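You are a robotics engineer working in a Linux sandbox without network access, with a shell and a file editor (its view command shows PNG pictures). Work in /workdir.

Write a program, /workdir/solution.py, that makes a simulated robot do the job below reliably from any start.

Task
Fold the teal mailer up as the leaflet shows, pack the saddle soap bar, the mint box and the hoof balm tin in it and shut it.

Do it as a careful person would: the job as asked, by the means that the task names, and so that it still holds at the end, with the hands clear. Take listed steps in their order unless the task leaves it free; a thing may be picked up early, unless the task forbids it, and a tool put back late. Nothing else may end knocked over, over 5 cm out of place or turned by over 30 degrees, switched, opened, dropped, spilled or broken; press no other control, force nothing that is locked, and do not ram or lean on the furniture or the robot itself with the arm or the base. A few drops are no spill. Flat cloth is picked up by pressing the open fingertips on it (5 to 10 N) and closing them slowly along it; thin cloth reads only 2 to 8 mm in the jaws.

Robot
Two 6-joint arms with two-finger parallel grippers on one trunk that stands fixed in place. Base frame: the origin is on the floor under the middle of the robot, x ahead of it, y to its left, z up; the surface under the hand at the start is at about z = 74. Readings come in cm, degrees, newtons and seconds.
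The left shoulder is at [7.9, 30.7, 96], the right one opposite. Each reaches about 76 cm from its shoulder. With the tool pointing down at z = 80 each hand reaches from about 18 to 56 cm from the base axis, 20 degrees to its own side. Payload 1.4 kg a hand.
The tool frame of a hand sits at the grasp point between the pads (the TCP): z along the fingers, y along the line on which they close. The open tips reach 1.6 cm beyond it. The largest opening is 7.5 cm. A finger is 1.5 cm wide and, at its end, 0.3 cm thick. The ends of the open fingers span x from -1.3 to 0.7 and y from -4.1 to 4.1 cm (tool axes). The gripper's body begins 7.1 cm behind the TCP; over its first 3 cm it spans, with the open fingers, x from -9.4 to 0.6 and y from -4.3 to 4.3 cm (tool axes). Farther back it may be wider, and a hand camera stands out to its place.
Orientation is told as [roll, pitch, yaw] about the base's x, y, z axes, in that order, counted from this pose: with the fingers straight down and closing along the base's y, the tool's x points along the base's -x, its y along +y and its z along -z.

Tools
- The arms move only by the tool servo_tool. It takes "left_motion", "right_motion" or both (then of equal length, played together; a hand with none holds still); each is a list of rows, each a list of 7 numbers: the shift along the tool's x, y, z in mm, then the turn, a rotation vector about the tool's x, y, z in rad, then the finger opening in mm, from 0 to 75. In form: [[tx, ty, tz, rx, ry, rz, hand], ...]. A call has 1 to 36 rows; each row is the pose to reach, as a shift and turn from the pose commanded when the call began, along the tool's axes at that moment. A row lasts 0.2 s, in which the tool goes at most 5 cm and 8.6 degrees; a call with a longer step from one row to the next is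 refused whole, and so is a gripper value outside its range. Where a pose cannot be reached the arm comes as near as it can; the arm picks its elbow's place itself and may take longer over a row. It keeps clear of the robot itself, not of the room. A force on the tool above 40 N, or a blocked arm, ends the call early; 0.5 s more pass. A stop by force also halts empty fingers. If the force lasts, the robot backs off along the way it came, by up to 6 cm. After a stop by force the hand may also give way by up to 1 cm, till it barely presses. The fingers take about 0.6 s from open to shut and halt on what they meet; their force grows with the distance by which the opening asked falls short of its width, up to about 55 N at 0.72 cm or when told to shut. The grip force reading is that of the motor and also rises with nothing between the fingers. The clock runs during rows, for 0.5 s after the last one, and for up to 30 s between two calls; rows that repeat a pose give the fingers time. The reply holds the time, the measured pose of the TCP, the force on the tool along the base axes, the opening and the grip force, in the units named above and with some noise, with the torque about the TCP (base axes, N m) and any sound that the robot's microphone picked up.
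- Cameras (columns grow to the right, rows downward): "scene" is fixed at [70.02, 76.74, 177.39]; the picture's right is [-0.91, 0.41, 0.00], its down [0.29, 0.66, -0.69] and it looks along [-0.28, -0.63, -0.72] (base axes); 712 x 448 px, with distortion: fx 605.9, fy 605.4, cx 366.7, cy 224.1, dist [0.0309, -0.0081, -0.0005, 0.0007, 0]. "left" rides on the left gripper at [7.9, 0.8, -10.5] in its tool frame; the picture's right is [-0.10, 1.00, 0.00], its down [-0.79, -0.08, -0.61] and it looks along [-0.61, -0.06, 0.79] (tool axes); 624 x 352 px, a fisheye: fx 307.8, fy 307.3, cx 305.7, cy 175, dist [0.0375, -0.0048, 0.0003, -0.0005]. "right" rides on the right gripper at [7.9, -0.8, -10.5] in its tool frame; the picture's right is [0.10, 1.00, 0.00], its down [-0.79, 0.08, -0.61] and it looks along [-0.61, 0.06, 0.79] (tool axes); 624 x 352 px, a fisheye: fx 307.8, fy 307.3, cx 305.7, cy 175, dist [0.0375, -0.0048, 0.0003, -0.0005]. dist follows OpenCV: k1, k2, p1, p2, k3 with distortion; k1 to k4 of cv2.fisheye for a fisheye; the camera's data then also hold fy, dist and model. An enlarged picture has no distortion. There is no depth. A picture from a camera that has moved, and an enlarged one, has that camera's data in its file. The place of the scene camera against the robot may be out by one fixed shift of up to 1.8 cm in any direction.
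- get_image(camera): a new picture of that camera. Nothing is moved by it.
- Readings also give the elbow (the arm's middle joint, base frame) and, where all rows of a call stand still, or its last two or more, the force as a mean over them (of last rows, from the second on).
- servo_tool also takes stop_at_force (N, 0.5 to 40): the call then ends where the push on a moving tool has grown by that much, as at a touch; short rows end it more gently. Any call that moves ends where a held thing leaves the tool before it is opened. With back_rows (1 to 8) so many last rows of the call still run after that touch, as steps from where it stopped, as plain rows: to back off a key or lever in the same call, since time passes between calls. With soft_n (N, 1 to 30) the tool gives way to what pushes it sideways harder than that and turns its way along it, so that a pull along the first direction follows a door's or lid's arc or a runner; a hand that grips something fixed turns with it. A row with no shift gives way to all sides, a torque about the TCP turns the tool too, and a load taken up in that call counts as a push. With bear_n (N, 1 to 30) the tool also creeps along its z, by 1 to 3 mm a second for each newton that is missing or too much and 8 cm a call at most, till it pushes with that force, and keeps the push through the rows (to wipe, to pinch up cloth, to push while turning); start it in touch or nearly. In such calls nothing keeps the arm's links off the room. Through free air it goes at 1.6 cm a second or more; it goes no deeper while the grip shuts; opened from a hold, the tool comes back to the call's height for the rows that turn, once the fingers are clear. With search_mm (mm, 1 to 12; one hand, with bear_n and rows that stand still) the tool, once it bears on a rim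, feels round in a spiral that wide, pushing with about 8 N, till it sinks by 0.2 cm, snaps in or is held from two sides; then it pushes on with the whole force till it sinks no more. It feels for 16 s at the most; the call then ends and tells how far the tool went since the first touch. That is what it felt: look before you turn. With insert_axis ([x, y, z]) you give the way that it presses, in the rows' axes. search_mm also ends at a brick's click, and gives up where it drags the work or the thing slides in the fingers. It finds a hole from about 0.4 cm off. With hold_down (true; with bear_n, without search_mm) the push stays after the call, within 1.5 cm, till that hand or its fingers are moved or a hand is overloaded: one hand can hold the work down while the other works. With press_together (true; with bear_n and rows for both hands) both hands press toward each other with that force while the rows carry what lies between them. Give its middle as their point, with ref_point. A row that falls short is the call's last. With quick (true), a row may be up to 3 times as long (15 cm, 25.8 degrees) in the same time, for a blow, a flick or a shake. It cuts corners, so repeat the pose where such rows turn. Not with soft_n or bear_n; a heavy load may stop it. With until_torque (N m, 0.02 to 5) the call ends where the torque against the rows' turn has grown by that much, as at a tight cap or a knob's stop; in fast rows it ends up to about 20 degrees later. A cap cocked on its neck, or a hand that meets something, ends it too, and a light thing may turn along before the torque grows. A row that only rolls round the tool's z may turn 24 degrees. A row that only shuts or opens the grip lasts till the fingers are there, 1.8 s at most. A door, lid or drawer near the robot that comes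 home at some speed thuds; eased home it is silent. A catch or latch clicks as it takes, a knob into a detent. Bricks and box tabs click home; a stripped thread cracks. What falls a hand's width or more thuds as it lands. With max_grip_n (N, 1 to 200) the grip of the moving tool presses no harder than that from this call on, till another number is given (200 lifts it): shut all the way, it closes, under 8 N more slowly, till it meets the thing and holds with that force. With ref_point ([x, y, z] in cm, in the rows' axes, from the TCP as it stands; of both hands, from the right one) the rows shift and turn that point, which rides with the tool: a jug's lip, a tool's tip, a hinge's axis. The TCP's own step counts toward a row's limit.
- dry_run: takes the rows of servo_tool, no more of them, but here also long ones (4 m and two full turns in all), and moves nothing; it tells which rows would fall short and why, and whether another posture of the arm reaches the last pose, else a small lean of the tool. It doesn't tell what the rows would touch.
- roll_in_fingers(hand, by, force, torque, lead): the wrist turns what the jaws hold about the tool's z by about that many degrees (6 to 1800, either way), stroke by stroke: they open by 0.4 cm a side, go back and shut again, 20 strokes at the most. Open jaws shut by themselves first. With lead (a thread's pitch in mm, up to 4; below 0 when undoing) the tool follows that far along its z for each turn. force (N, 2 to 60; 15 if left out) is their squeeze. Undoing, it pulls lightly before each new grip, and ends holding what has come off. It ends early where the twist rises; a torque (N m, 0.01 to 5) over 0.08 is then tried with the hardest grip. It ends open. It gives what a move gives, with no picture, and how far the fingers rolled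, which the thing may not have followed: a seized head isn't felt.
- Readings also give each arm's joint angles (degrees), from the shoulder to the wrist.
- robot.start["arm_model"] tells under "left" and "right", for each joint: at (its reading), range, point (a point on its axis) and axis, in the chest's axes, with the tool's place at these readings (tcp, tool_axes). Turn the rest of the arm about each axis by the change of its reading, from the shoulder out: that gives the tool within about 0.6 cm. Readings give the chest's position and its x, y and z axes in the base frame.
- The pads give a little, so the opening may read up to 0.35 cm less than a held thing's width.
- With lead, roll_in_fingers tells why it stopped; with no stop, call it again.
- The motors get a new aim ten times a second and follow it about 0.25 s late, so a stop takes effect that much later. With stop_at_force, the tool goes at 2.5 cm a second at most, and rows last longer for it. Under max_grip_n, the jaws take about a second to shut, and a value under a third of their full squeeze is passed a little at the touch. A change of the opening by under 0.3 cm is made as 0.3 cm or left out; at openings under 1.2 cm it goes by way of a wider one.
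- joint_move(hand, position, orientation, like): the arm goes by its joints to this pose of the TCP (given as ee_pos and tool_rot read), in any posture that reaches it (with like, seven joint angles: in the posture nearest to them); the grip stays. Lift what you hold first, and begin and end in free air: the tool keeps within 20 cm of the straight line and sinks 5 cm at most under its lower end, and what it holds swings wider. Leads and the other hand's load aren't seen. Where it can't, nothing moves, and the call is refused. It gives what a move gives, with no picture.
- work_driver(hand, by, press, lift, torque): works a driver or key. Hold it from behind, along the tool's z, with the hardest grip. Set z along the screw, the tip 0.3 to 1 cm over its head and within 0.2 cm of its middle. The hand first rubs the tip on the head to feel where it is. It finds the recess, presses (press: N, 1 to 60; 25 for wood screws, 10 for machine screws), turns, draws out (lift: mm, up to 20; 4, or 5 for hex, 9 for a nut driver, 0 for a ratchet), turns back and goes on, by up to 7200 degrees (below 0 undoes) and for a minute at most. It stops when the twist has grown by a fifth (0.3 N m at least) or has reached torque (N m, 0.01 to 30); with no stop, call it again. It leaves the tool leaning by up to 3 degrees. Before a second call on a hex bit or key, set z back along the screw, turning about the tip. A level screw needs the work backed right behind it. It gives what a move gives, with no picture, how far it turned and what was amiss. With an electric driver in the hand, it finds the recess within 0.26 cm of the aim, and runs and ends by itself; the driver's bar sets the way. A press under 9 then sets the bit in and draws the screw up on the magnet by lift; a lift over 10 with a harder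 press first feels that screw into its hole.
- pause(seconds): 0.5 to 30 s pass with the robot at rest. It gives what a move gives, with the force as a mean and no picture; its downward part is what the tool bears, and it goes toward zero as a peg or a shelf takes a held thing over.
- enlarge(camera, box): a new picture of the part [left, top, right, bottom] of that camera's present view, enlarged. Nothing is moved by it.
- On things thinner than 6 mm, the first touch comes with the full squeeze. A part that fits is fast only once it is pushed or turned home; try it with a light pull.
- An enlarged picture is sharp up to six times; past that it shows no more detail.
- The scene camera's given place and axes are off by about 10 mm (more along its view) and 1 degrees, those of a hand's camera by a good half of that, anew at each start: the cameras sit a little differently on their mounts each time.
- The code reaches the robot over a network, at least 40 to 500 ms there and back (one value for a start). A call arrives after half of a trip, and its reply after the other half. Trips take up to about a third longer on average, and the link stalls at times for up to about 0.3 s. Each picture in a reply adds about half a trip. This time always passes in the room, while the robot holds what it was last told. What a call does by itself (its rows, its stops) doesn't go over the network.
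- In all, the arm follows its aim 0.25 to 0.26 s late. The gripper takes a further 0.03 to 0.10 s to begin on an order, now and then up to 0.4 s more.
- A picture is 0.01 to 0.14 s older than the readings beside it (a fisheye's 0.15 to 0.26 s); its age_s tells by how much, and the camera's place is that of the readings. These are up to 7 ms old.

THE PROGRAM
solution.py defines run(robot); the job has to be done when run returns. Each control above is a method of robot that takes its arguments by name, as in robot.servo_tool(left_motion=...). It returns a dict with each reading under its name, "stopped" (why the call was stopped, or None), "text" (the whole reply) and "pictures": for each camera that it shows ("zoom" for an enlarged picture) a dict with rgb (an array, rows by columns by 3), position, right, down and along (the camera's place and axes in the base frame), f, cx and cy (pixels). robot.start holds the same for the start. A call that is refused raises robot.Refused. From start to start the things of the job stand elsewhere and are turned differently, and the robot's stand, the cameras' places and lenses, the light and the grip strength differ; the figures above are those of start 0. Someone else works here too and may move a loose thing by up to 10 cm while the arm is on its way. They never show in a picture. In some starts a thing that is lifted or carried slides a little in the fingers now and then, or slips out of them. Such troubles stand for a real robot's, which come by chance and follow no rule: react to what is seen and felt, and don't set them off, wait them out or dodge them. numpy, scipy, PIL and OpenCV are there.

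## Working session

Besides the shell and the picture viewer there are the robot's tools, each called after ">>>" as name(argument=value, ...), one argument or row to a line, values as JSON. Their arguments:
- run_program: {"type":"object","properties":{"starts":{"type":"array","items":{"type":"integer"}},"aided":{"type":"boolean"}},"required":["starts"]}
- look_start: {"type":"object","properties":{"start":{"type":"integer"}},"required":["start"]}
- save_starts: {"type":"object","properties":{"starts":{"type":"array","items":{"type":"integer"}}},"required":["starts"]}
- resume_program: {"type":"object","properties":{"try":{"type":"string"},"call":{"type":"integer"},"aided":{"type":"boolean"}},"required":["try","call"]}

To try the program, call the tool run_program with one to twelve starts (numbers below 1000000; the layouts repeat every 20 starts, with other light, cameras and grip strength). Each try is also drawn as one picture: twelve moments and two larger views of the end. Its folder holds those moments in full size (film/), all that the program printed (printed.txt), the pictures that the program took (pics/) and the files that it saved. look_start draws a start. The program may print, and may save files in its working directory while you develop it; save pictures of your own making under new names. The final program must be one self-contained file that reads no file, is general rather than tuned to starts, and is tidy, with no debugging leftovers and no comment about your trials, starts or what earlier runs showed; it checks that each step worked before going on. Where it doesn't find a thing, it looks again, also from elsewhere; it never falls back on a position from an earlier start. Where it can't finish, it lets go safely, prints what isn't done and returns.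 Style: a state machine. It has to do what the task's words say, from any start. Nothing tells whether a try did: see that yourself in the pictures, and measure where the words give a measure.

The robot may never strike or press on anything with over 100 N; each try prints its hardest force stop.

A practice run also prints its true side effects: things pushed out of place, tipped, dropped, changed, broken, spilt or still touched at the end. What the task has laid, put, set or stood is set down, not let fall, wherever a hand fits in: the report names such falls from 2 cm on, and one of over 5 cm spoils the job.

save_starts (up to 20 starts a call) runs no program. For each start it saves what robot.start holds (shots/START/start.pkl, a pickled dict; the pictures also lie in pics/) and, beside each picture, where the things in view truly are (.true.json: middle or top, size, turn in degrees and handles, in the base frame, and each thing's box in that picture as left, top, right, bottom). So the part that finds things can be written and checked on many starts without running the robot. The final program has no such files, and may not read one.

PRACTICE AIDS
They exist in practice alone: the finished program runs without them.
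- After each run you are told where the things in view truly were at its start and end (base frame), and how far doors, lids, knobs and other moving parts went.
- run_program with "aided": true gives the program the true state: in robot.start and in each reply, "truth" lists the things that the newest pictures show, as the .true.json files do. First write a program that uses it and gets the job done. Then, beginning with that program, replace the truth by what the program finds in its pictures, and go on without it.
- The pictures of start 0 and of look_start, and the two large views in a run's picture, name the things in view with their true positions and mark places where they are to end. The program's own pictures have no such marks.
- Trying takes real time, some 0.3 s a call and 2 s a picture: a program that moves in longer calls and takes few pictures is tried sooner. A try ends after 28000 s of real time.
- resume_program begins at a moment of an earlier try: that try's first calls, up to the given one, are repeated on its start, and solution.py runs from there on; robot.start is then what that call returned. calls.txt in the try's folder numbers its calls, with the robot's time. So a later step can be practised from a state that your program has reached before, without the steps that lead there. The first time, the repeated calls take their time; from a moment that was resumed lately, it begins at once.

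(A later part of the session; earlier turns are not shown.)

```bash
cd /workdir; for s in 20 27 38 39; do echo "=== $s"; python3 dev/sum.py 109_start$s; done
```

```text
=== 20
109_start20
 0 survey: cal7/10[ 0.14 -0.39 -2.54] s(64,7) m(43,11) b(25,-45) places M(38.5,0.0,-90)  M(38.5,4.0,-90)  right | 16 park bar: s(64,7) park saddle soap bar - the saddle soap bar could not be taken | 30 look:  | 33 park box: m(43,11) m(51,23) | 47 shift: M(29.8,-0.5,-116) | 57 shift: M(36.6,0.3,-101) PERR[0.18, -0.63, -0.21] | 67 shift: M(37.5,0.0,-95) PERR[0.19, -0.67, 0.33] | 74 shift: M(37.8,0.0,-94) PERR[0.17, -0.68, 0.62] | 81 calibrate: cal18/18[ 0.35 -1.62 -2.28] M(37.8,-0.5,-94)
 124 crease: front21 back38 rw9 | 153 shift: M(38.7,3.3,-91) | 161 back_wall: back88 lid-40 lbe-40 rbe-41 | 178 shift: M(38.7,3.8,-91) | 185 front_wall: front88 back86 lfe-19 rfe-18
 198 ears left: front88 back81 lfe102 lbe93 rfe-19 rbe-39 | 218 ears right: front89 back67 lfe103 lbe93 rfe101 rbe92 | 238 side right: [! 244 stopped in row 8 (right hand): the arm was blocked] side right - stopped in row 8 (right hand): the arm was blocked; the commanded pose is now the measured one | 245 look:  | 248 side right: M(40.5,3.7,-91) front88 back87 ro91 rt86 | 277 lock right: click  | 285 side left: click M(40.9,3.4,-92) front89 back89 ro91 rt86 | 311 shift: M(39.2,3.7,-92)
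 321 pack bar: s- s- s- s(64,9) s(58,18) [! 341 None ['heard: thud']] s(52,27) s(51,27) s(-4.7,1.2) lid-48 | 359 shift: M(38.5,4.3,-90)
 369 pack box: m- m- m- m- m- pack mint box - the mint box is not in sight | 385 look: 
 388 pack box: m- lid-48 m- m- m- m- pack mint box - the mint box is not in sight | 408 look: 
 411 pack box: m- lid-48 m- m- m- m- pack mint box - the mint box is not in sight | 431 look: 
 434 pack box: m- lid-48 m- m- m- m- pack mint box - the mint box is not in sight | 454 look:  Not done: pack mint box and what follows it. end 457 t1246
=== 27
109_start27
 0 survey: cal8/10[0.45 0.25 0.24] s(65,22) m(53,30) b(37,-51) places M(38.5,0.0,-90)  M(38.5,0.0,-90)  right | 16 calibrate: cal18/18[-0.04 0.24 0.31] M(38.3,-0.8,-90)
 59 crease: front18 back33 rw13 | 89 back_wall: back85 lid-36 lbe-28 rbe-29 | 106 front_wall: front90 back86 lfe-29 rfe-28
 119 ears left: front88 back77 lfe100 lbe98 rfe-29 rbe-27 | 139 ears right: front89 back65 lfe102 lbe99 rfe101 rbe89 | 159 side right: click M(40.6,0.5,-87) front89 back90 | 188 side left: click M(41.0,0.0,-88) front89 back90 | 214 shift: M(39.4,0.0,-89)
 224 pack bar: s(57,15) s(-4.1,1.2) lid71 a0.14 ERR front-9 back+14 PERR[8.9, 2.83, 51.29] lid-29 a0.13 ERR front+20 back-71 PERR[10.17, 2.38, -105.16] lid106 a0.09 ERR front+15 back-21 PERR[8.64, 1.05, 60.28] lid106 a0.09 ERR front+15 back-21 PERR[8.64, 1.05, 60.28] lid-80 a0.09 ERR front-29 back-52 PERR[7.58, 0.62, 11.2] lid121 a0.07 ERR front-41 back-53 PERR[7.97, 0.22, 63.1] pack saddle soap bar - the mailer is not to be made out | 252 look: a0.11 ERR back+9 PERR[8.67, 1.83, 57.37] a0.10 ERR front-71 back-66 PERR[8.14, 0.84, -122.27] a0.15 ERR front-37 back-52 PERR[8.61, 1.11, 6.98] a0.08 ERR front-62 back-59 PERR[9.47, 0.95, 66.07] a0.15 ERR front-38 back-55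 PERR[8.31, 1.49, -0.42] a0.13 ERR front-44 back-66 PERR[9.91, 0.57, 86.32] look - the mailer is not to be made out | 262 look: a0.07 ERR front-28 back-25 PERR[6.57, 1.66, -5.51] a0.08 ERR front-70 back-55 PERR[8.18, 0.71, -123.1] a0.06 ERR front+11 PERR[9.33, 2.29, 48.06] a0.06 ERR front+11 PERR[9.33, 2.29, 48.06] a0.14 ERR front-34 back-39 PERR[7.91, 1.28, -0.61] a0.15 ERR front-44 back-63 PERR[8.86, 0.56, 87.08] look - the mailer is not to be made out | 272 look: a0.12 PERR[8.58, 1.89, 47.83] a0.07 ERR front+23 back-52 PERR[10.14, 3.43, -115.33] a0.10 ERR front+10 back+15 PERR[9.36, 2.67, 47.52] a0.10 ERR front+10 back+15 PERR[9.36, 2.67, 47.52] a0.24 ERR front-17 back-65 PERR[5.61, 0.32, -0.27] a0.12 ERR front-38 back-41 PERR[8.23, 0.6, 57.1] look - the mailer is not to be made out | 282 look: a0.10 ERR front+14 back+15 PERR[9.66, 2.71, 48.37] a0.06 ERR front-72 back-30 PERR[8.1, 0.7, -122.92] a0.09 ERR front+15 back+10 PERR[8.92, 1.84, 49.01] a0.09 ERR front+15 back+10 PERR[8.92, 1.84, 49.01] a0.12 ERR front-37 back-65 PERR[7.59, 1.28, -4.83] a0.12 ERR front+14 back+10 PERR[9.0, 1.49, -116.17] look - the mailer is not to be made out | 292 look: a0.07 ERR front-22 back-32 PERR[8.2, 2.16, 8.61] a0.07 ERR front-71 back-15 PERR[8.55, 1.22, -124.84] a0.08 PERR[8.24, 0.92, 48.31] a0.14 ERR front+15 back+16 PERR[10.28, 2.85, 73.08] a0.13 ERR front-35 back-37 PERR[7.59, 3.27, -2.17] a0.11 ERR front-44 back-37 PERR[8.4, 0.89, 59.15] look - the mailer is not to be made out | 302 look: a0.12 ERR front-32 back+16 PERR[9.16, 2.76, 51.33] a0.08 ERR front+22 back-50 PERR[8.84, 3.28, -111.02] a0.09 PERR[8.83, 1.63, 54.6] a0.08 ERR back-23 PERR[6.69, -1.41, 38.48] a0.18 ERR front-33 back-53 PERR[7.77, 0.58, -0.24] a0.10 ERR front-42 back-68 PERR[9.62, 0.4, 87.18] look - the mailer is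 not to be made out | 312 look: a0.19 ERR front-36 back-61 PERR[8.39, 1.18, 5.14] a0.09 ERR front-73 back-64 PERR[8.3, 0.9, -121.48] a0.08 ERR front+10 PERR[8.78, 1.57, 49.42] a0.10 ERR front-49 back-42 PERR[9.28, 1.22, 66.18] a0.15 ERR front-25 back-64 PERR[6.1, 1.48, -4.86] a0.13 ERR front-43 back-65 PERR[9.27, 0.5, 88.4] look - the mailer is not to be made out | 322 look: a0.09 ERR front+16 back+20 PERR[9.86, 3.22, 49.81] a0.06 ERR front-67 back-24 PERR[8.11, 0.67, -122.66] a0.09 ERR front+15 back-11 PERR[8.66, 1.56, 49.75] a0.09 ERR front+15 back-11 PERR[8.66, 1.56, 49.75] a0.22 ERR front-31 back-37 PERR[7.54, 0.45, -1.08] a0.08 ERR front-54 back-53 PERR[7.98, 1.02, 74.4] look - the mailer is not to be made out | 332 look: a0.10 ERR front-41 back+17 PERR[9.44, 3.08, 50.71] a0.06 ERR front-67 back-19 PERR[8.21, 0.72, -122.87] a0.08 ERR back-22 PERR[8.06, 0.75, 54.91] a0.08 ERR back-22 PERR[8.06, 0.75, 54.91] a0.12 ERR front-37 back-50 PERR[8.09, 0.77, 2.43] a0.12 ERR front-25 back-65 PERR[8.73, -0.5, 96.19] look - the mailer is not to be made out | 342 look: a0.12 ERR front-40 back+32 PERR[11.28, 4.84, 49.99] a0.14 ERR front+13 back-56 PERR[9.63, 1.85, -110.6] a0.08 ERR back-23 PERR[8.65, 0.83, 49.23] a0.08 ERR back-23 PERR[8.65, 0.83, 49.23] a0.21 ERR front-32 back-50 PERR[7.59, 0.46, -1.17] a0.10 ERR front-34 back-46 PERR[8.05, 0.15, 56.71] look - the mailer is not to be made out | 352 look: a0.11 ERR back+11 PERR[8.84, 2.87, 46.67] a0.10 ERR front-78 back-64 PERR[8.94, 1.86, -124.08] a0.10 ERR back-22 PERR[8.37, 1.06, 58.82] a0.08 ERR back-19 PERR[7.7, 0.26, 50.24] a0.23 ERR front-31 back-41 PERR[7.56, 0.47, -1.04] a0.09 ERR front-34 back-66 PERR[9.2, -0.4, 85.23] look - the mailer is not to be made out | 362 look: a0.11 ERR front-38 back+32 PERR[11.12, 4.74, 51.83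] a0.07 ERR front-64 back-15 PERR[8.09, 0.44, -124.36] a0.07 ERR back-20 PERR[8.72, 1.89, 55.75] a0.07 ERR back-20 PERR[8.72, 1.89, 55.75] a0.15 ERR front-35 back-46 PERR[7.83, 1.46, -1.72] a0.11 ERR front-45 back-42 PERR[8.38, 0.8, 59.28] look - the mailer is not to be made out Not done: look and what follows it. end 372 t1717
=== 38
109_start38
 0 survey: cal8/10[-0.45 0.13 0.44] s(42,41) m(47,28) b(42,-28) places M(35.5,0.0,-90)  M(38.5,0.0,-90)  right | 16 park box: m(47,28) m(51,28) | 30 park tin: b(42,-28) b(45,-36) | 44 shift: M(35.4,-0.6,-94) | 54 calibrate: cal18/18[-0.97 0.05 -0.3 ] M(35.0,-0.6,-94)
 97 crease: front19 back35 rw10 | 126 shift: M(38.0,0.0,-92) | 136 back_wall: back87 lid-41 lbe-40 rbe-41 | 153 shift: M(38.7,-0.0,-91) | 162 front_wall: front89 back87 lfe-24 rfe-24
 175 ears left: front89 back81 lfe103 lbe95 rfe-24 rbe-38 | 195 ears right: front89 back70 lfe103 lbe95 rfe105 rbe89 | 215 side right: click M(41.3,0.5,-90) front89 back89 | 245 shift: M(39.1,-0.3,-91) | 255 side left: click M(39.7,-0.9,-92) front89 back90
 281 pack bar: s(41,40) s(-4.3,1.5) lid-52
 300 pack box: m(51,28) m(1.1,1.6) lid-51
 319 pack tin: b(45,-36) b(4.4,-0.0) lid-50 | 343 shift: M(39.0,-0.5,-92)
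 353 tuck: lid-4 tuck92 lw88 rw6 | 388 wing right: lid-19 tuck94 lw88 rw92 | 407 close: M(39.2,-0.8,-94) back92 lid75 tuck109 lw90 rw90 | 421 press: back92 lid76 tuck110 lw90 rw80 ERR rw-10 | 431 press: back92 lid75 tuck109 lw90 rw90 | 441 press: back92 lid75 tuck107 lw90 rw90 | 451 press: back92 lid75 tuck107 lw90 rw90 Not done: press and what follows it. end 461 t1282
=== 39
109_start39
 0 survey: cal8/10[0.66 0.37 0.74] s(45,20) m(60,33) b(46,-36) places M(37.5,0.0,-90)  M(38.5,0.0,-90)  right | 16 park bar: s(45,20) s(51,22) | 30 shift: M(35.8,-0.6,-79) | 40 shift: M(37.0,-0.0,-86) | 47 calibrate: cal18/18[ 0.37 0.41 -0.18] M(36.8,-0.1,-86)
 90 crease: front18 back34 rw9 | 119 back_wall: back86 lid-40 lbe-39 rbe-37 | 136 front_wall: front85 back87 lfe-11 rfe-10
 149 ears left: front85 back80 lfe102 lbe96 rfe-11 rbe-34 | 169 ears right: front86 back67 lfe102 lbe96 rfe98 rbe91 | 189 side right: M(38.6,0.3,-88) front86 back87 ro91 rt96 ERR rt+17 | 218 lock right: click  | 226 side left: click M(39.1,-0.2,-88) front89 back90 ro91 rt96
 251 pack bar: s(51,22) s(51,21) s(-4.8,1.2) lid-51
 270 pack box: m(50,35) m(0.9,1.3) lid-51
 291 pack tin: b(46,-37) b(46,-36) b(4.3,-0.0) lid-50
 315 tuck: lid-4 tuck74 lw86 rw3 | 350 wing left: lid-16 tuck74 lw97 rw4 | 367 wing right: lid-9 tuck75 lw97 rw18 | 386 wing right: lid-17 tuck75 lw97 rw17 | 404 shift: M(38.9,-0.1,-90) | 414 wing right: lid-16 tuck74 lw97 rw98 | 432 square_wing left:  | 441 wing left: lid-17 tuck75 lw103 rw99 | 458 square_wing left:  | 467 wing left: lid-17 tuck75 lw104 rw99 | 484 square_wing left:  | 493 square_wing right:  | 502 close: [! 512 stopped in row 8 (right hand): the force on the tool passed its limit at 40 N (the readings are from aft] close - stopped in row 8 (right hand): the force on the tool passed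 its limit at 40 N (the readings are from after the stop); the commanded pose is now the measured one | 513 look:  | 516 press: back92 lid91 tuck100 lw90 rw90 end 526 t1383
```

```bash
cd /workdir; cat dev/w.py; cat dev/sum.py; ls runs/109_start27 | head -80; ls runs/109_start27/film
```

```text
import io
ZOOM=(); WATCH=('lid','tuck','left wing','right wing'); STOP=None; SNAP=False; TRACE=(); FIRST=None; COUNT=None
def dumps(obj):
    class P(pickle.Pickler):
        def persistent_id(s,o):
            if isinstance(o,Spy): return 'robot'
            if isinstance(o,type) and globals().get(o.__name__) is o: return o.__name__
    f=io.BytesIO(); P(f).dump(obj); return f.getvalue()
def loads(b,robot=None):
    class U(pickle.Unpickler):
        def persistent_load(s,n): return robot if n=='robot' else globals()[n]
    return U(io.BytesIO(b)).load()
def pack_view(v): return dict(hand=v.hand,picture=dict(rgb=cv2.imencode('.png',v.rgb)[1],f=v.focal[0],fy=v.focal[1],cx=v.centre[0],cy=v.centre[1],dist=v.lens[:-1][::-1]),q=v.q,lead=v.lead,pose=(v.eye,v.axes))
def brief(m,seen=None): return f"M({m['x']:.1f},{m['y']:.1f},{m['yaw']:.0f}) "+' '.join(f"{abbr(k)}{'=' if seen is None or k in seen else '~'}{m[k]:.0f}" for k in NAMES[1:] if abs(m[k])>2.5)
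class Dev(Job):
    off={k:0 for k in PLACE}; state=()
    @property
    def spy(s): return s.rig.robot
    def record(s,kind,views,**more):
        pickle.dump(dict(kind=kind,state=s.state,n=s.spy.n,views=[pack_view(v) for v in views],truth=s.spy.truth,seen=s.seen(views),off=s.off,mailer=s.mailer and s.mailer.values,**more),open(f'rec_{s.spy.n:03d}_{kind}.pkl','wb'))
    def seen(s,views): return {n for v in views for n in getattr(v,'names',())}
    def aided(s): return 'teal mailer' in s.spy.truth
    def fit_arms(s,blank,views):
        s.record('cal',views,blank=blank.values,arms={h:(a.errors,a.seat) for h,a in s.rig.hands.items()}); m=super().fit_arms(blank,views)
        if s.aided(): t=s.spy.mailer(); s.off={k:m[k]-t[k] for k in PLACE}
        print('  cal',len(s.sessions[-1][1]),'of',len(views),brief(m),'off',np.array(list(s.off.values()))); return m
    def survey(s):
        super().survey(); print('  places',brief(s.plan.first),brief(s.plan.work),s.lead)
    lost=False
    def measure(s,views,expected):
        s.record('look',views); m,s.agreement=super().measure(views,expected); err=''
        if s.aided():
            t=s.spy.mailer(); seen={SHORT.get(n[12:]) for n in s.seen(views)}
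            err=f"| {np.array([m[k]-t[k]-s.off[k] for k in PLACE])} "+' '.join(f'{abbr(k)}{m[k]-t[k]:+.0f}' for k in NAMES[1:] if k in seen and abs(m[k]-t[k])>5)
        print(f'  saw a{s.agreement:.2f}',brief(m),err); return m,s.agreement
    def find(s,item,views,boxed=False):
        s.record('find'+item.name[0],views,item=item.name,level=TABLE+CARD*boxed); t=s.spy.truth.get(item.name) if item.name in s.seen(views) else None
        spot=super().find(item,views,boxed)
        print('  find',item.name.split()[-2],spot and f'{(s.mailer.local(spot.centre) if boxed else spot.centre)[:2]} {spot.heading:.0f} f{spot.fit:.2f}',*(('err',spot.centre[:2]-t['centre'][:2]) if t and spot else ())); return spot
    def attempt(s,state):
        if STOP and state[0] in STOP: print('stop before',state); raise SystemExit
        s.done=getattr(s,'done',0)+1
        if COUNT and s.done>COUNT: raise SystemExit
        s.state=state; print(f'{s.spy.n} t{s.spy.time:.0f}',*state); super().attempt(state)
        s.keep()
    def keep(s):
        for _,views in s.sessions:
            for v in views: [v.__dict__.pop(k,0) for k in list(v.__dict__) if getattr(v.__dict__[k],'size',0)>1000]
        s.rig.reply={k:v for k,v in s.rig.reply.items() if k not in('pictures','truth')}
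        open(f'ck_{s.spy.n:03d}.pkl','wb').write(pickle.dumps(dict(n=s.spy.n,time=s.spy.time,job=dumps(s),truth=s.spy.truth,scene={k:v for k,v in s.spy.scene.items() if k!='rgb'})))
_view=Rig.view
def view(rig,hand,picture=None):
    v=_view(rig,hand,picture); v.names=list(getattr(rig.robot,'new',())); return v
Rig.view=view
_move=Rig.move
def move(rig,paths,**o):
    f=sys._getframe(1); names=[]
    while f: names.append((f.f_code.co_name,f.f_lineno)); f=f.f_back
    names=[n for n in names if n[0] not in('go','move')]; hit=[n for n in names if n[0] in TRACE]
    try: _move(rig,paths,**o)
    finally:
        if hit:
            m=JOB.mailer; n=rig.robot.n
            for h in HANDS:
                p,w=rig.at(h),rig.hands[h].pose; k=vec(SIDE[h],1,1)
                if h in paths or np.abs(p.tip-w.tip).max()>.6: print(f"    {n} {names[0][0]} {h[0]}{'' if h in paths else '(idle)'} tip={(m.local(p.tip)*k).round(1)} e={((p.tip-w.tip)@m.R*k).round(1)} dR={(logrot(p.R@w.R.T)@m.R).round(0)} g={p.gap:.2f}")
            if SNAP:
                new={}
                if SNAP is True or 'z' in SNAP: zoom(rig.robot,m,*ZOOM); new.update(rig.robot.new)
                for h in HANDS:
                    if SNAP is not True and h[0] in SNAP: rig.robot.get_image(camera=h); new.update(rig.robot.new)
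                t=new.get('teal mailer'); print('       ',t and f"M({t['centre'][0]},{t['centre'][1]},{t['centre'][2]},{t['yaw']:.0f})",' '.join(f"{abbr(SHORT[n[12:]])}={t['now']:.0f}" for n,t in new.items() if SHORT.get(n[12:]) in WATCH))
Rig.move=move
def zoom(spy,m,at=(0,3,5),half=17):
    c=spy.scene; d=m.world(at)-c['position']; z=d@c['along']; u=c['cx']+c['f']*(d@c['right'])/z; v=c['cy']+c['f']*(d@c['down'])/z; r=half*c['f']/z
    spy.enlarge(camera='scene',box=[int(b) for b in (max(0,u-r*1.5),max(0,v-r),min(712,u+r*1.5),min(448,v+r))])
def begin(robot):
    if not CHECKPOINTS: return Dev(Spy(robot))
    D=[pickle.loads(zlib.decompress(base64.b64decode(c))) for c in CHECKPOINTS]; J=[(d,loads(d['job'],Spy(robot,d['n']))) for d in D]
    d,job=min(J,key=lambda j:abs(j[1].rig.reply['time']-robot.start['time'])); spy=job.rig.robot; spy.scene=d['scene']
    if spy.truth or 'truth' in robot.start: spy.truth=d['truth']
    job.done=0; job.tries.clear(); return job
@logged
def run(robot):
    global JOB
    JOB=job=begin(robot)
    try:
        if FIRST: FIRST(job)
        job.run(); print(f'end {job.spy.n} t{job.spy.time:.0f}')
    except SystemExit: pass
"""sum.py RUN [-v]: compact logs of a run"""
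import sys,glob,re
KEY={'crease':'front back lw rw','back_wall':'back lid lbe rbe','front_wall':'front back lfe rfe','ears':'front back lfe lbe rfe rbe','side':'front back','tuck':'lid tuck lw rw','wing':'lid tuck lw rw','close':'back lid tuck lw rw','press':'back lid tuck lw rw','pack':'lid','shift':'','calibrate':'','lock':''}
for d in sorted(glob.glob(f'/workdir/runs/{sys.argv[1]}*')):
    out=[]; st=''
    for l in open(d+'/log.txt'):
        l=l.rstrip()
        if m:=re.match(r'(\d+) t(\d+) (\S+) ?(.*)',l): st=m[3]; out.append(f"\n {m[1]} {m[3]}{' '+m[4].split()[-1] if m[4] else ''}:" if st in('survey','crease','ears','pack','tuck') and not(st=='ears' and 'ears' in ''.join(out[-4:])) else f" | {m[1]} {m[3]}{' '+m[4].split()[-1] if m[4] else ''}:")
        elif m:=re.match(r'  saw a(\S+) (M\S+) ([^|]*)(?:\| \[(.*?)\] ?(.*))?',l):
            v=dict(p.split('=') for p in m[3].split()); keys=KEY.get(st,'').split()
            if st=='side': keys+=[h+p for h in 'lr' for p in 'oti' if h+p in v and v[h+p]!='90' and abs(int(v[h+p]))>9]
            err=[e for e in (m[5] or '').split() if not re.match(r'[lr][ti][+-](\d|1[0-2])$',e) and not re.match(r'\w+[+-][5-7]$',e)]
            pe=[float(x) for x in (m[4] or '0').split()]
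            out.append(' '+' '.join(([m[2]] if st in('shift','calibrate','side','close') else [])+[f'{k}{v[k]}' for k in keys if k in v]+(['a'+m[1]] if float(m[1])<.7 else [])+(['ERR']+err if err else [])+([f'PERR{pe}'] if max(map(abs,pe[:2]))>.5 else [])))
        elif m:=re.match(r'  find (\w+) (None|\[(.*?)\] (\S+) f(\S+))',l): out.append(f" {m[1][0]}"+('-' if m[2]=='None' else '('+','.join(f'{float(x):.0f}' if st!='pack' or abs(float(m[3].split()[0]))>9 else f'{float(x):.1f}' for x in m[3].split())+(f' f{m[5]}' if float(m[5])<.5 else '')+')'))
        elif 'heard: click' in l: out.append(' click')
        elif 'left the tool' in l and st in('side','close','lock'): pass
        elif m:=re.match(r'  cal (\d+) of (\d+).*off (.*)',l): out.append(f' cal{m[1]}/{m[2]}{m[3].replace("  "," ")}')
        elif l.startswith('   !'): out.append(' ['+re.sub(r"\['stopped.*|; the commanded.*",'',l[3:])[:110]+']')
        elif l.startswith('    '):
            if '-v' in sys.argv: out.append('\n'+l)
        else: out.append(' '+l.strip())
    print(d.split('/')[-1]+re.sub(r'( \w\([^)]*\))\1+',r'\1',''.join(out)))
calls.txt
ck_016.pkl
ck_059.pkl
ck_089.pkl
ck_106.pkl
ck_119.pkl
ck_139.pkl
ck_159.pkl
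ck_188.pkl
ck_214.pkl
ck_224.pkl
ck_252.pkl
ck_262.pkl
ck_272.pkl
ck_282.pkl
ck_292.pkl
ck_302.pkl
ck_312.pkl
ck_322.pkl
ck_332.pkl
ck_342.pkl
ck_352.pkl
ck_362.pkl
ck_372.pkl
film
film.png
log.txt
pics
printed.txt
rec_015_cal.pkl
rec_016_findh.pkl
rec_016_findm.pkl
rec_016_finds.pkl
rec_055_cal.pkl
rec_059_look.pkl
rec_089_look.pkl
rec_106_look.pkl
rec_119_look.pkl
rec_139_look.pkl
rec_159_look.pkl
rec_188_look.pkl
rec_214_look.pkl
rec_224_look.pkl
rec_227_finds.pkl
rec_229_finds.pkl
rec_231_finds.pkl
rec_242_finds.pkl
rec_245_look.pkl
rec_248_look.pkl
rec_251_look.pkl
rec_255_look.pkl
rec_258_look.pkl
rec_261_look.pkl
rec_265_look.pkl
rec_268_look.pkl
rec_271_look.pkl
rec_275_look.pkl
rec_278_look.pkl
rec_281_look.pkl
rec_285_look.pkl
rec_288_look.pkl
rec_291_look.pkl
rec_295_look.pkl
rec_298_look.pkl
rec_301_look.pkl
rec_305_look.pkl
rec_308_look.pkl
rec_311_look.pkl
rec_315_look.pkl
rec_318_look.pkl
rec_321_look.pkl
rec_325_look.pkl
rec_328_look.pkl
rec_331_look.pkl
rec_335_look.pkl
rec_338_look.pkl
rec_341_look.pkl
rec_345_look.pkl
rec_348_look.pkl
rec_351_look.pkl
00_0s.png
01_41s.png
02_96s.png
03_139s.png
04_201s.png
05_335s.png
06_479s.png
07_815s.png
08_980s.png
09_1199s.png
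10_1529s.png
11_1717s.png
```

```bash
cd /workdir; grep -n "224\b" runs/109_start27/log.txt | head; awk 'NR>=1' runs/109_start27/log.txt | grep -n "pack" | head; sed -n '/pack saddle/,+30p' runs/109_start27/log.txt | cut -c1-260 | head -60; sed -n 224,246p runs/109_start27/calls.txt | cut -c1-250
```

```text
30:224 t601 pack saddle soap bar
30:224 t601 pack saddle soap bar
41:pack saddle soap bar - the mailer is not to be made out
224 t601 pack saddle soap bar
  find soap [56.9  15.35] 128 f0.52 err [-0.2   0.45]
  find soap [56.95 15.2 ] 128 f0.87 err [-0.15  0.3 ]
  find soap [56.8  15.25] 128 f0.81 err [-0.3   0.35]
  find soap [-4.06  1.16] -2 f0.84 err [ 0.05 -0.1 ]
  saw a0.14 M(45.9,-10.2,-32) front=81 back=105 lid=71 tuck=90 lfe=90 lbe=90 lw=-34 lo=90 lt=90 li=90 rfe=90 rbe=90 rw=80 ro=90 rt=90 ri=90 | [ 8.9   2.83 51.29] front-9 back+14 lt+9 li-8 rt+10 ri-9
  saw a0.13 M(47.1,-10.7,-189) front=110 back=19 lid=-29 tuck=6 lfe=90 lbe=90 lw=-5 lo=90 lt=90 li=90 rfe=90 rbe=90 rw=108 ro=90 rt=90 ri=90 | [  10.17    2.38 -105.16] front+20 back-71 lt+9 li-8 rt+10 ri-9
  saw a0.09 M(45.6,-12.0,-23) front=105 back=69 lid=106 tuck=28 lfe=90 lbe=90 lw=-20 lo=90 lt=90 li=90 rfe=90 rbe=90 rw=115 ro=90 rt=90 ri=90 | [ 8.64  1.05 60.28] front+15 back-21 lt+9 li-8 rt+10 ri-9
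  saw a0.09 M(45.6,-12.0,-23) front=105 back=69 lid=106 tuck=28 lfe=90 lbe=90 lw=-20 lo=90 lt=90 li=90 rfe=90 rbe=90 rw=115 ro=90 rt=90 ri=90 | [ 8.64  1.05 60.28] front+15 back-21 lt+9 li-8 rt+10 ri-9
  saw a0.09 M(44.5,-12.4,-72) front=61 back=39 lid=-80 tuck=-10 lfe=90 lbe=90 lw=15 lo=90 lt=90 li=90 rfe=90 rbe=90 rw=-42 ro=90 rt=90 ri=90 | [ 7.58  0.62 11.2 ] front-29 back-52 lt+9 li-8 rt+10 ri-9
  saw a0.07 M(44.9,-12.8,-21) front=49 back=37 lid=121 tuck=67 lfe=90 lbe=90 lw=125 lo=90 lt=90 li=90 rfe=90 rbe=90 rw=125 ro=90 rt=90 ri=90 | [ 7.97  0.22 63.1 ] front-41 back-53 lt+9 li-8 rt+10 ri-9
pack saddle soap bar - the mailer is not to be made out
252 t731 look
  saw a0.11 M(45.6,-11.2,-26) front=90 back=99 lid=80 tuck=29 lfe=90 lbe=90 lw=-37 lo=90 lt=90 li=90 rfe=90 rbe=90 rw=35 ro=90 rt=90 ri=90 | [ 8.67  1.83 57.37] back+9 lt+9 li-8 rt+10 ri-9
  saw a0.10 M(45.1,-12.2,-206) front=19 back=24 lid=-46 lfe=90 lbe=90 lw=76 lo=90 lt=90 li=90 rfe=90 rbe=90 rw=30 ro=90 rt=90 ri=90 | [   8.14    0.84 -122.27] front-71 back-66 lt+9 li-8 rt+10 ri-9
  saw a0.15 M(45.6,-12.0,-77) front=53 back=38 lid=-79 tuck=-5 lfe=90 lbe=90 lw=4 lo=90 lt=90 li=90 rfe=90 rbe=90 rw=-12 ro=90 rt=90 ri=90 | [8.61 1.11 6.98] front-37 back-52 lt+9 li-8 rt+10 ri-9
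  saw a0.08 M(46.4,-12.1,-18) front=28 back=32 lid=128 tuck=89 lfe=90 lbe=90 lw=-4 lo=90 lt=90 li=90 rfe=90 rbe=90 rw=30 ro=90 rt=90 ri=90 | [ 9.47  0.95 66.07] front-62 back-59 lt+9 li-8 rt+10 ri-9
  saw a0.15 M(45.3,-11.6,-84) front=52 back=35 lid=-77 tuck=-5 lfe=90 lbe=90 lo=90 lt=90 li=90 rfe=90 rbe=90 rw=-29 ro=90 rt=90 ri=90 | [ 8.31  1.49 -0.42] front-38 back-55 lt+9 li-8 rt+10 ri-9
  saw a0.13 M(46.9,-12.5,3) front=46 back=24 lid=134 tuck=80 lfe=90 lbe=90 lw=-36 lo=90 lt=90 li=90 rfe=90 rbe=90 rw=90 ro=90 rt=90 ri=90 | [ 9.91  0.57 86.32] front-44 back-66 lt+9 li-8 rt+10 ri-9
look - the mailer is not to be made out
262 t815 look
  saw a0.07 M(43.5,-11.4,-89) front=62 back=66 lid=-99 tuck=-5 lfe=90 lbe=90 lw=-7 lo=90 lt=90 li=90 rfe=90 rbe=90 rw=-41 ro=90 rt=90 ri=90 | [ 6.57  1.66 -5.51] front-28 back-25 lt+9 li-8 rt+10 ri-9
  saw a0.08 M(45.1,-12.4,-207) front=20 back=36 lid=-49 lfe=90 lbe=90 lw=114 lo=90 lt=90 li=90 rfe=90 rbe=90 rw=10 ro=90 rt=90 ri=90 | [   8.18    0.71 -123.1 ] front-70 back-55 lt+9 li-8 rt+10 ri-9
  saw a0.06 M(46.3,-10.8,-36) front=101 back=96 lid=83 tuck=-15 lfe=90 lbe=90 lw=-15 lo=90 lt=90 li=90 rfe=90 rbe=90 rw=99 ro=90 rt=90 ri=90 | [ 9.33  2.29 48.06] front+11 back+6 lt+9 li-8 rt+10 ri-9
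  saw a0.06 M(46.3,-10.8,-36) front=101 back=96 lid=83 tuck=-15 lfe=90 lbe=90 lw=-15 lo=90 lt=90 li=90 rfe=90 rbe=90 rw=99 ro=90 rt=90 ri=90 | [ 9.33  2.29 48.06] front+11 back+6 lt+9 li-8 rt+10 ri-9
  saw a0.14 M(44.9,-11.8,-84) front=56 back=52 lid=-93 tuck=-10 lfe=90 lbe=90 lw=6 lo=90 lt=90 li=90 rfe=90 rbe=90 rw=-30 ro=90 rt=90 ri=90 | [ 7.91  1.28 -0.61] front-34 back-39 lt+9 li-8 rt+10 ri-9
  saw a0.15 M(45.8,-12.5,3) front=46 back=27 lid=140 tuck=75 lfe=90 lbe=90 lw=-52 lo=90 lt=90 li=90 rfe=90 rbe=90 rw=30 ro=90 rt=90 ri=90 | [ 8.86  0.56 87.08] front-44 back-63 lt+9 li-8 rt+10 ri-9
look - the mailer is not to be made out
272 t898 look
  saw a0.12 M(45.5,-11.2,-36) front=85 back=97 lid=82 tuck=90 lfe=90 lbe=90 lw=-30 lo=90 lt=90 li=90 rfe=90 rbe=90 rw=50 ro=90 rt=90 ri=90 | [ 8.58  1.89 47.83] front-5 back+7 lt+9 li-8 rt+10 ri-9
  saw a0.07 M(47.1,-9.6,-199) front=113 back=38 lid=-50 lfe=90 lbe=90 lw=-11 lo=90 lt=90 li=90 rfe=90 rbe=90 rw=10 ro=90 rt=90 ri=90 | [  10.14    3.43 -115.33] front+23 back-52 lt+9 li-8 rt+10 ri-9
224 601.6 s get_image
225 608.3 s servo_tool
226 612.4 s servo_tool
227 612.5 s get_image
228 616.5 s servo_tool
229 616.6 s get_image
230 619.8 s servo_tool
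231 619.9 s get_image
232 621.2 s servo_tool
233 624.1 s servo_tool
234 625.1 s servo_tool
235 628.4 s servo_tool
236 631.9 s servo_tool
237 635.4 s servo_tool
238 636.9 s servo_tool
239 639.5 s servo_tool
240 640.4 s servo_tool
241 642.5 s servo_tool
242 642.7 s get_image
243 647.9 s servo_tool
244 648.0 s get_image
245 648.3 s get_image
246 666.7 s servo_tool
```

```bash
cd /workdir; ls runs/109_start27/pics | sed -n 1,200p | tr '\n' ' ' | cut -c1-3000; cat runs/109_start27/printed.txt | tail -20 | cut -c1-300; cat dev/montage.py
```

```text
000_left.json 000_left.png 000_right.json 000_right.png 000_scene.json 000_scene.png 002_left.json 002_left.png 003_right.json 003_right.png 007_left.json 007_left.png 008_right.json 008_right.png 010_left.json 010_left.png 011_right.json 011_right.png 014_left.json 014_left.png 015_right.json 015_right.png 017_left.json 017_left.png 018_right.json 018_right.png 024_left.json 024_left.png 027_left.json 027_left.png 029_left.json 029_left.png 032_left.json 032_left.png 034_left.json 034_left.png 037_left.json 037_left.png 039_left.json 039_left.png 042_left.json 042_left.png 044_left.json 044_left.png 048_right.json 048_right.png 051_right.json 051_right.png 053_right.json 053_right.png 056_right.json 056_right.png 058_right.json 058_right.png 061_right.json 061_right.png 063_right.json 063_right.png 066_right.json 066_right.png 068_right.json 068_right.png 074_left.json 074_left.png 075_right.json 075_right.png 113_left.json 113_left.png 114_right.json 114_right.png 134_left.json 134_left.png 135_right.json 135_right.png 149_left.json 149_left.png 150_right.json 150_right.png 173_left.json 173_left.png 174_right.json 174_right.png 195_left.json 195_left.png 196_right.json 196_right.png 227_left.json 227_left.png 228_right.json 228_right.png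 256_left.json 256_left.png 257_right.json 257_right.png 267_left.json 267_left.png 268_right.json 268_right.png 271_left.json 271_left.png 273_left.json 273_left.png 275_left.json 275_left.png 287_left.json 287_left.png 289_left.json 289_left.png 290_right.json 290_right.png 292_left.json 292_left.png 293_right.json 293_right.png 296_left.json 296_left.png 297_right.json 297_right.png 300_left.json 300_left.png 301_right.json 301_right.png 304_left.json 304_left.png 305_right.json 305_right.png 307_left.json 307_left.png 308_right.json 308_right.png 312_left.json 312_left.png 313_right.json 313_right.png 315_left.json 315_left.png 316_right.json 316_right.png 319_left.json 319_left.png 320_right.json 320_right.png 323_left.json 323_left.png 324_right.json 324_right.png 327_left.json 327_left.png 328_right.json 328_right.png 330_left.json 330_left.png 331_right.json 331_right.png 335_left.json 335_left.png 336_right.json 336_right.png 338_left.json 338_left.png 339_right.json 339_right.png 342_left.json 342_left.png 343_right.json 343_right.png 346_left.json 346_left.png 347_right.json 347_right.png 349_left.json 349_left.png 350_right.json 350_right.png 353_left.json 353_left.png 354_right.json 354_right.png 357_left.json 357_left.png 358_right.json 358_right.png 360_left.json 360_left.png 361_right.json 361_right.png 364_left.json 364_left.png 365_right.json 365_right.png 368_left.json 368_left.png 369_right.json 369_right.png 371_left.json 371_left.png 372_right.json 372_right.png 375_left.json 375_left.png 
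import sys, cv2, numpy as np
def montage(files, out, cols=2, scale=1.0, labels=None):
    ims=[cv2.imread(f) if isinstance(f,str) else f for f in files]
    h=max(i.shape[0] for i in ims); w=max(i.shape[1] for i in ims)
    rows=(len(ims)+cols-1)//cols
    M=np.zeros((rows*h,cols*w,3),np.uint8)
    for k,i in enumerate(ims):
        r,c=divmod(k,cols)
        M[r*h:r*h+i.shape[0],c*w:c*w+i.shape[1]]=i
        lab=labels[k] if labels else (files[k][-30:] if isinstance(files[k],str) else str(k))
        cv2.putText(M,lab,(c*w+4,r*h+16),0,0.5,(0,0,0),3); cv2.putText(M,lab,(c*w+4,r*h+16),0,0.5,(255,255,255),1)
    if scale!=1: M=cv2.resize(M,None,fx=scale,fy=scale,interpolation=cv2.INTER_AREA if scale<1 else cv2.INTER_CUBIC)
    cv2.imwrite(out,M)
if __name__=='__main__':
    montage(sys.argv[4:],sys.argv[1],int(sys.argv[2]),float(sys.argv[3]))
```

```bash
cd /workdir; R=runs/109_start27; python3 dev/montage.py view/a.png 2 1 $R/pics/267_left.png $R/pics/275_left.png $R/pics/287_left.png $R/pics/289_left.png $R/pics/290_right.png $R/film/07_815s.png
```

```text
(no output)
```

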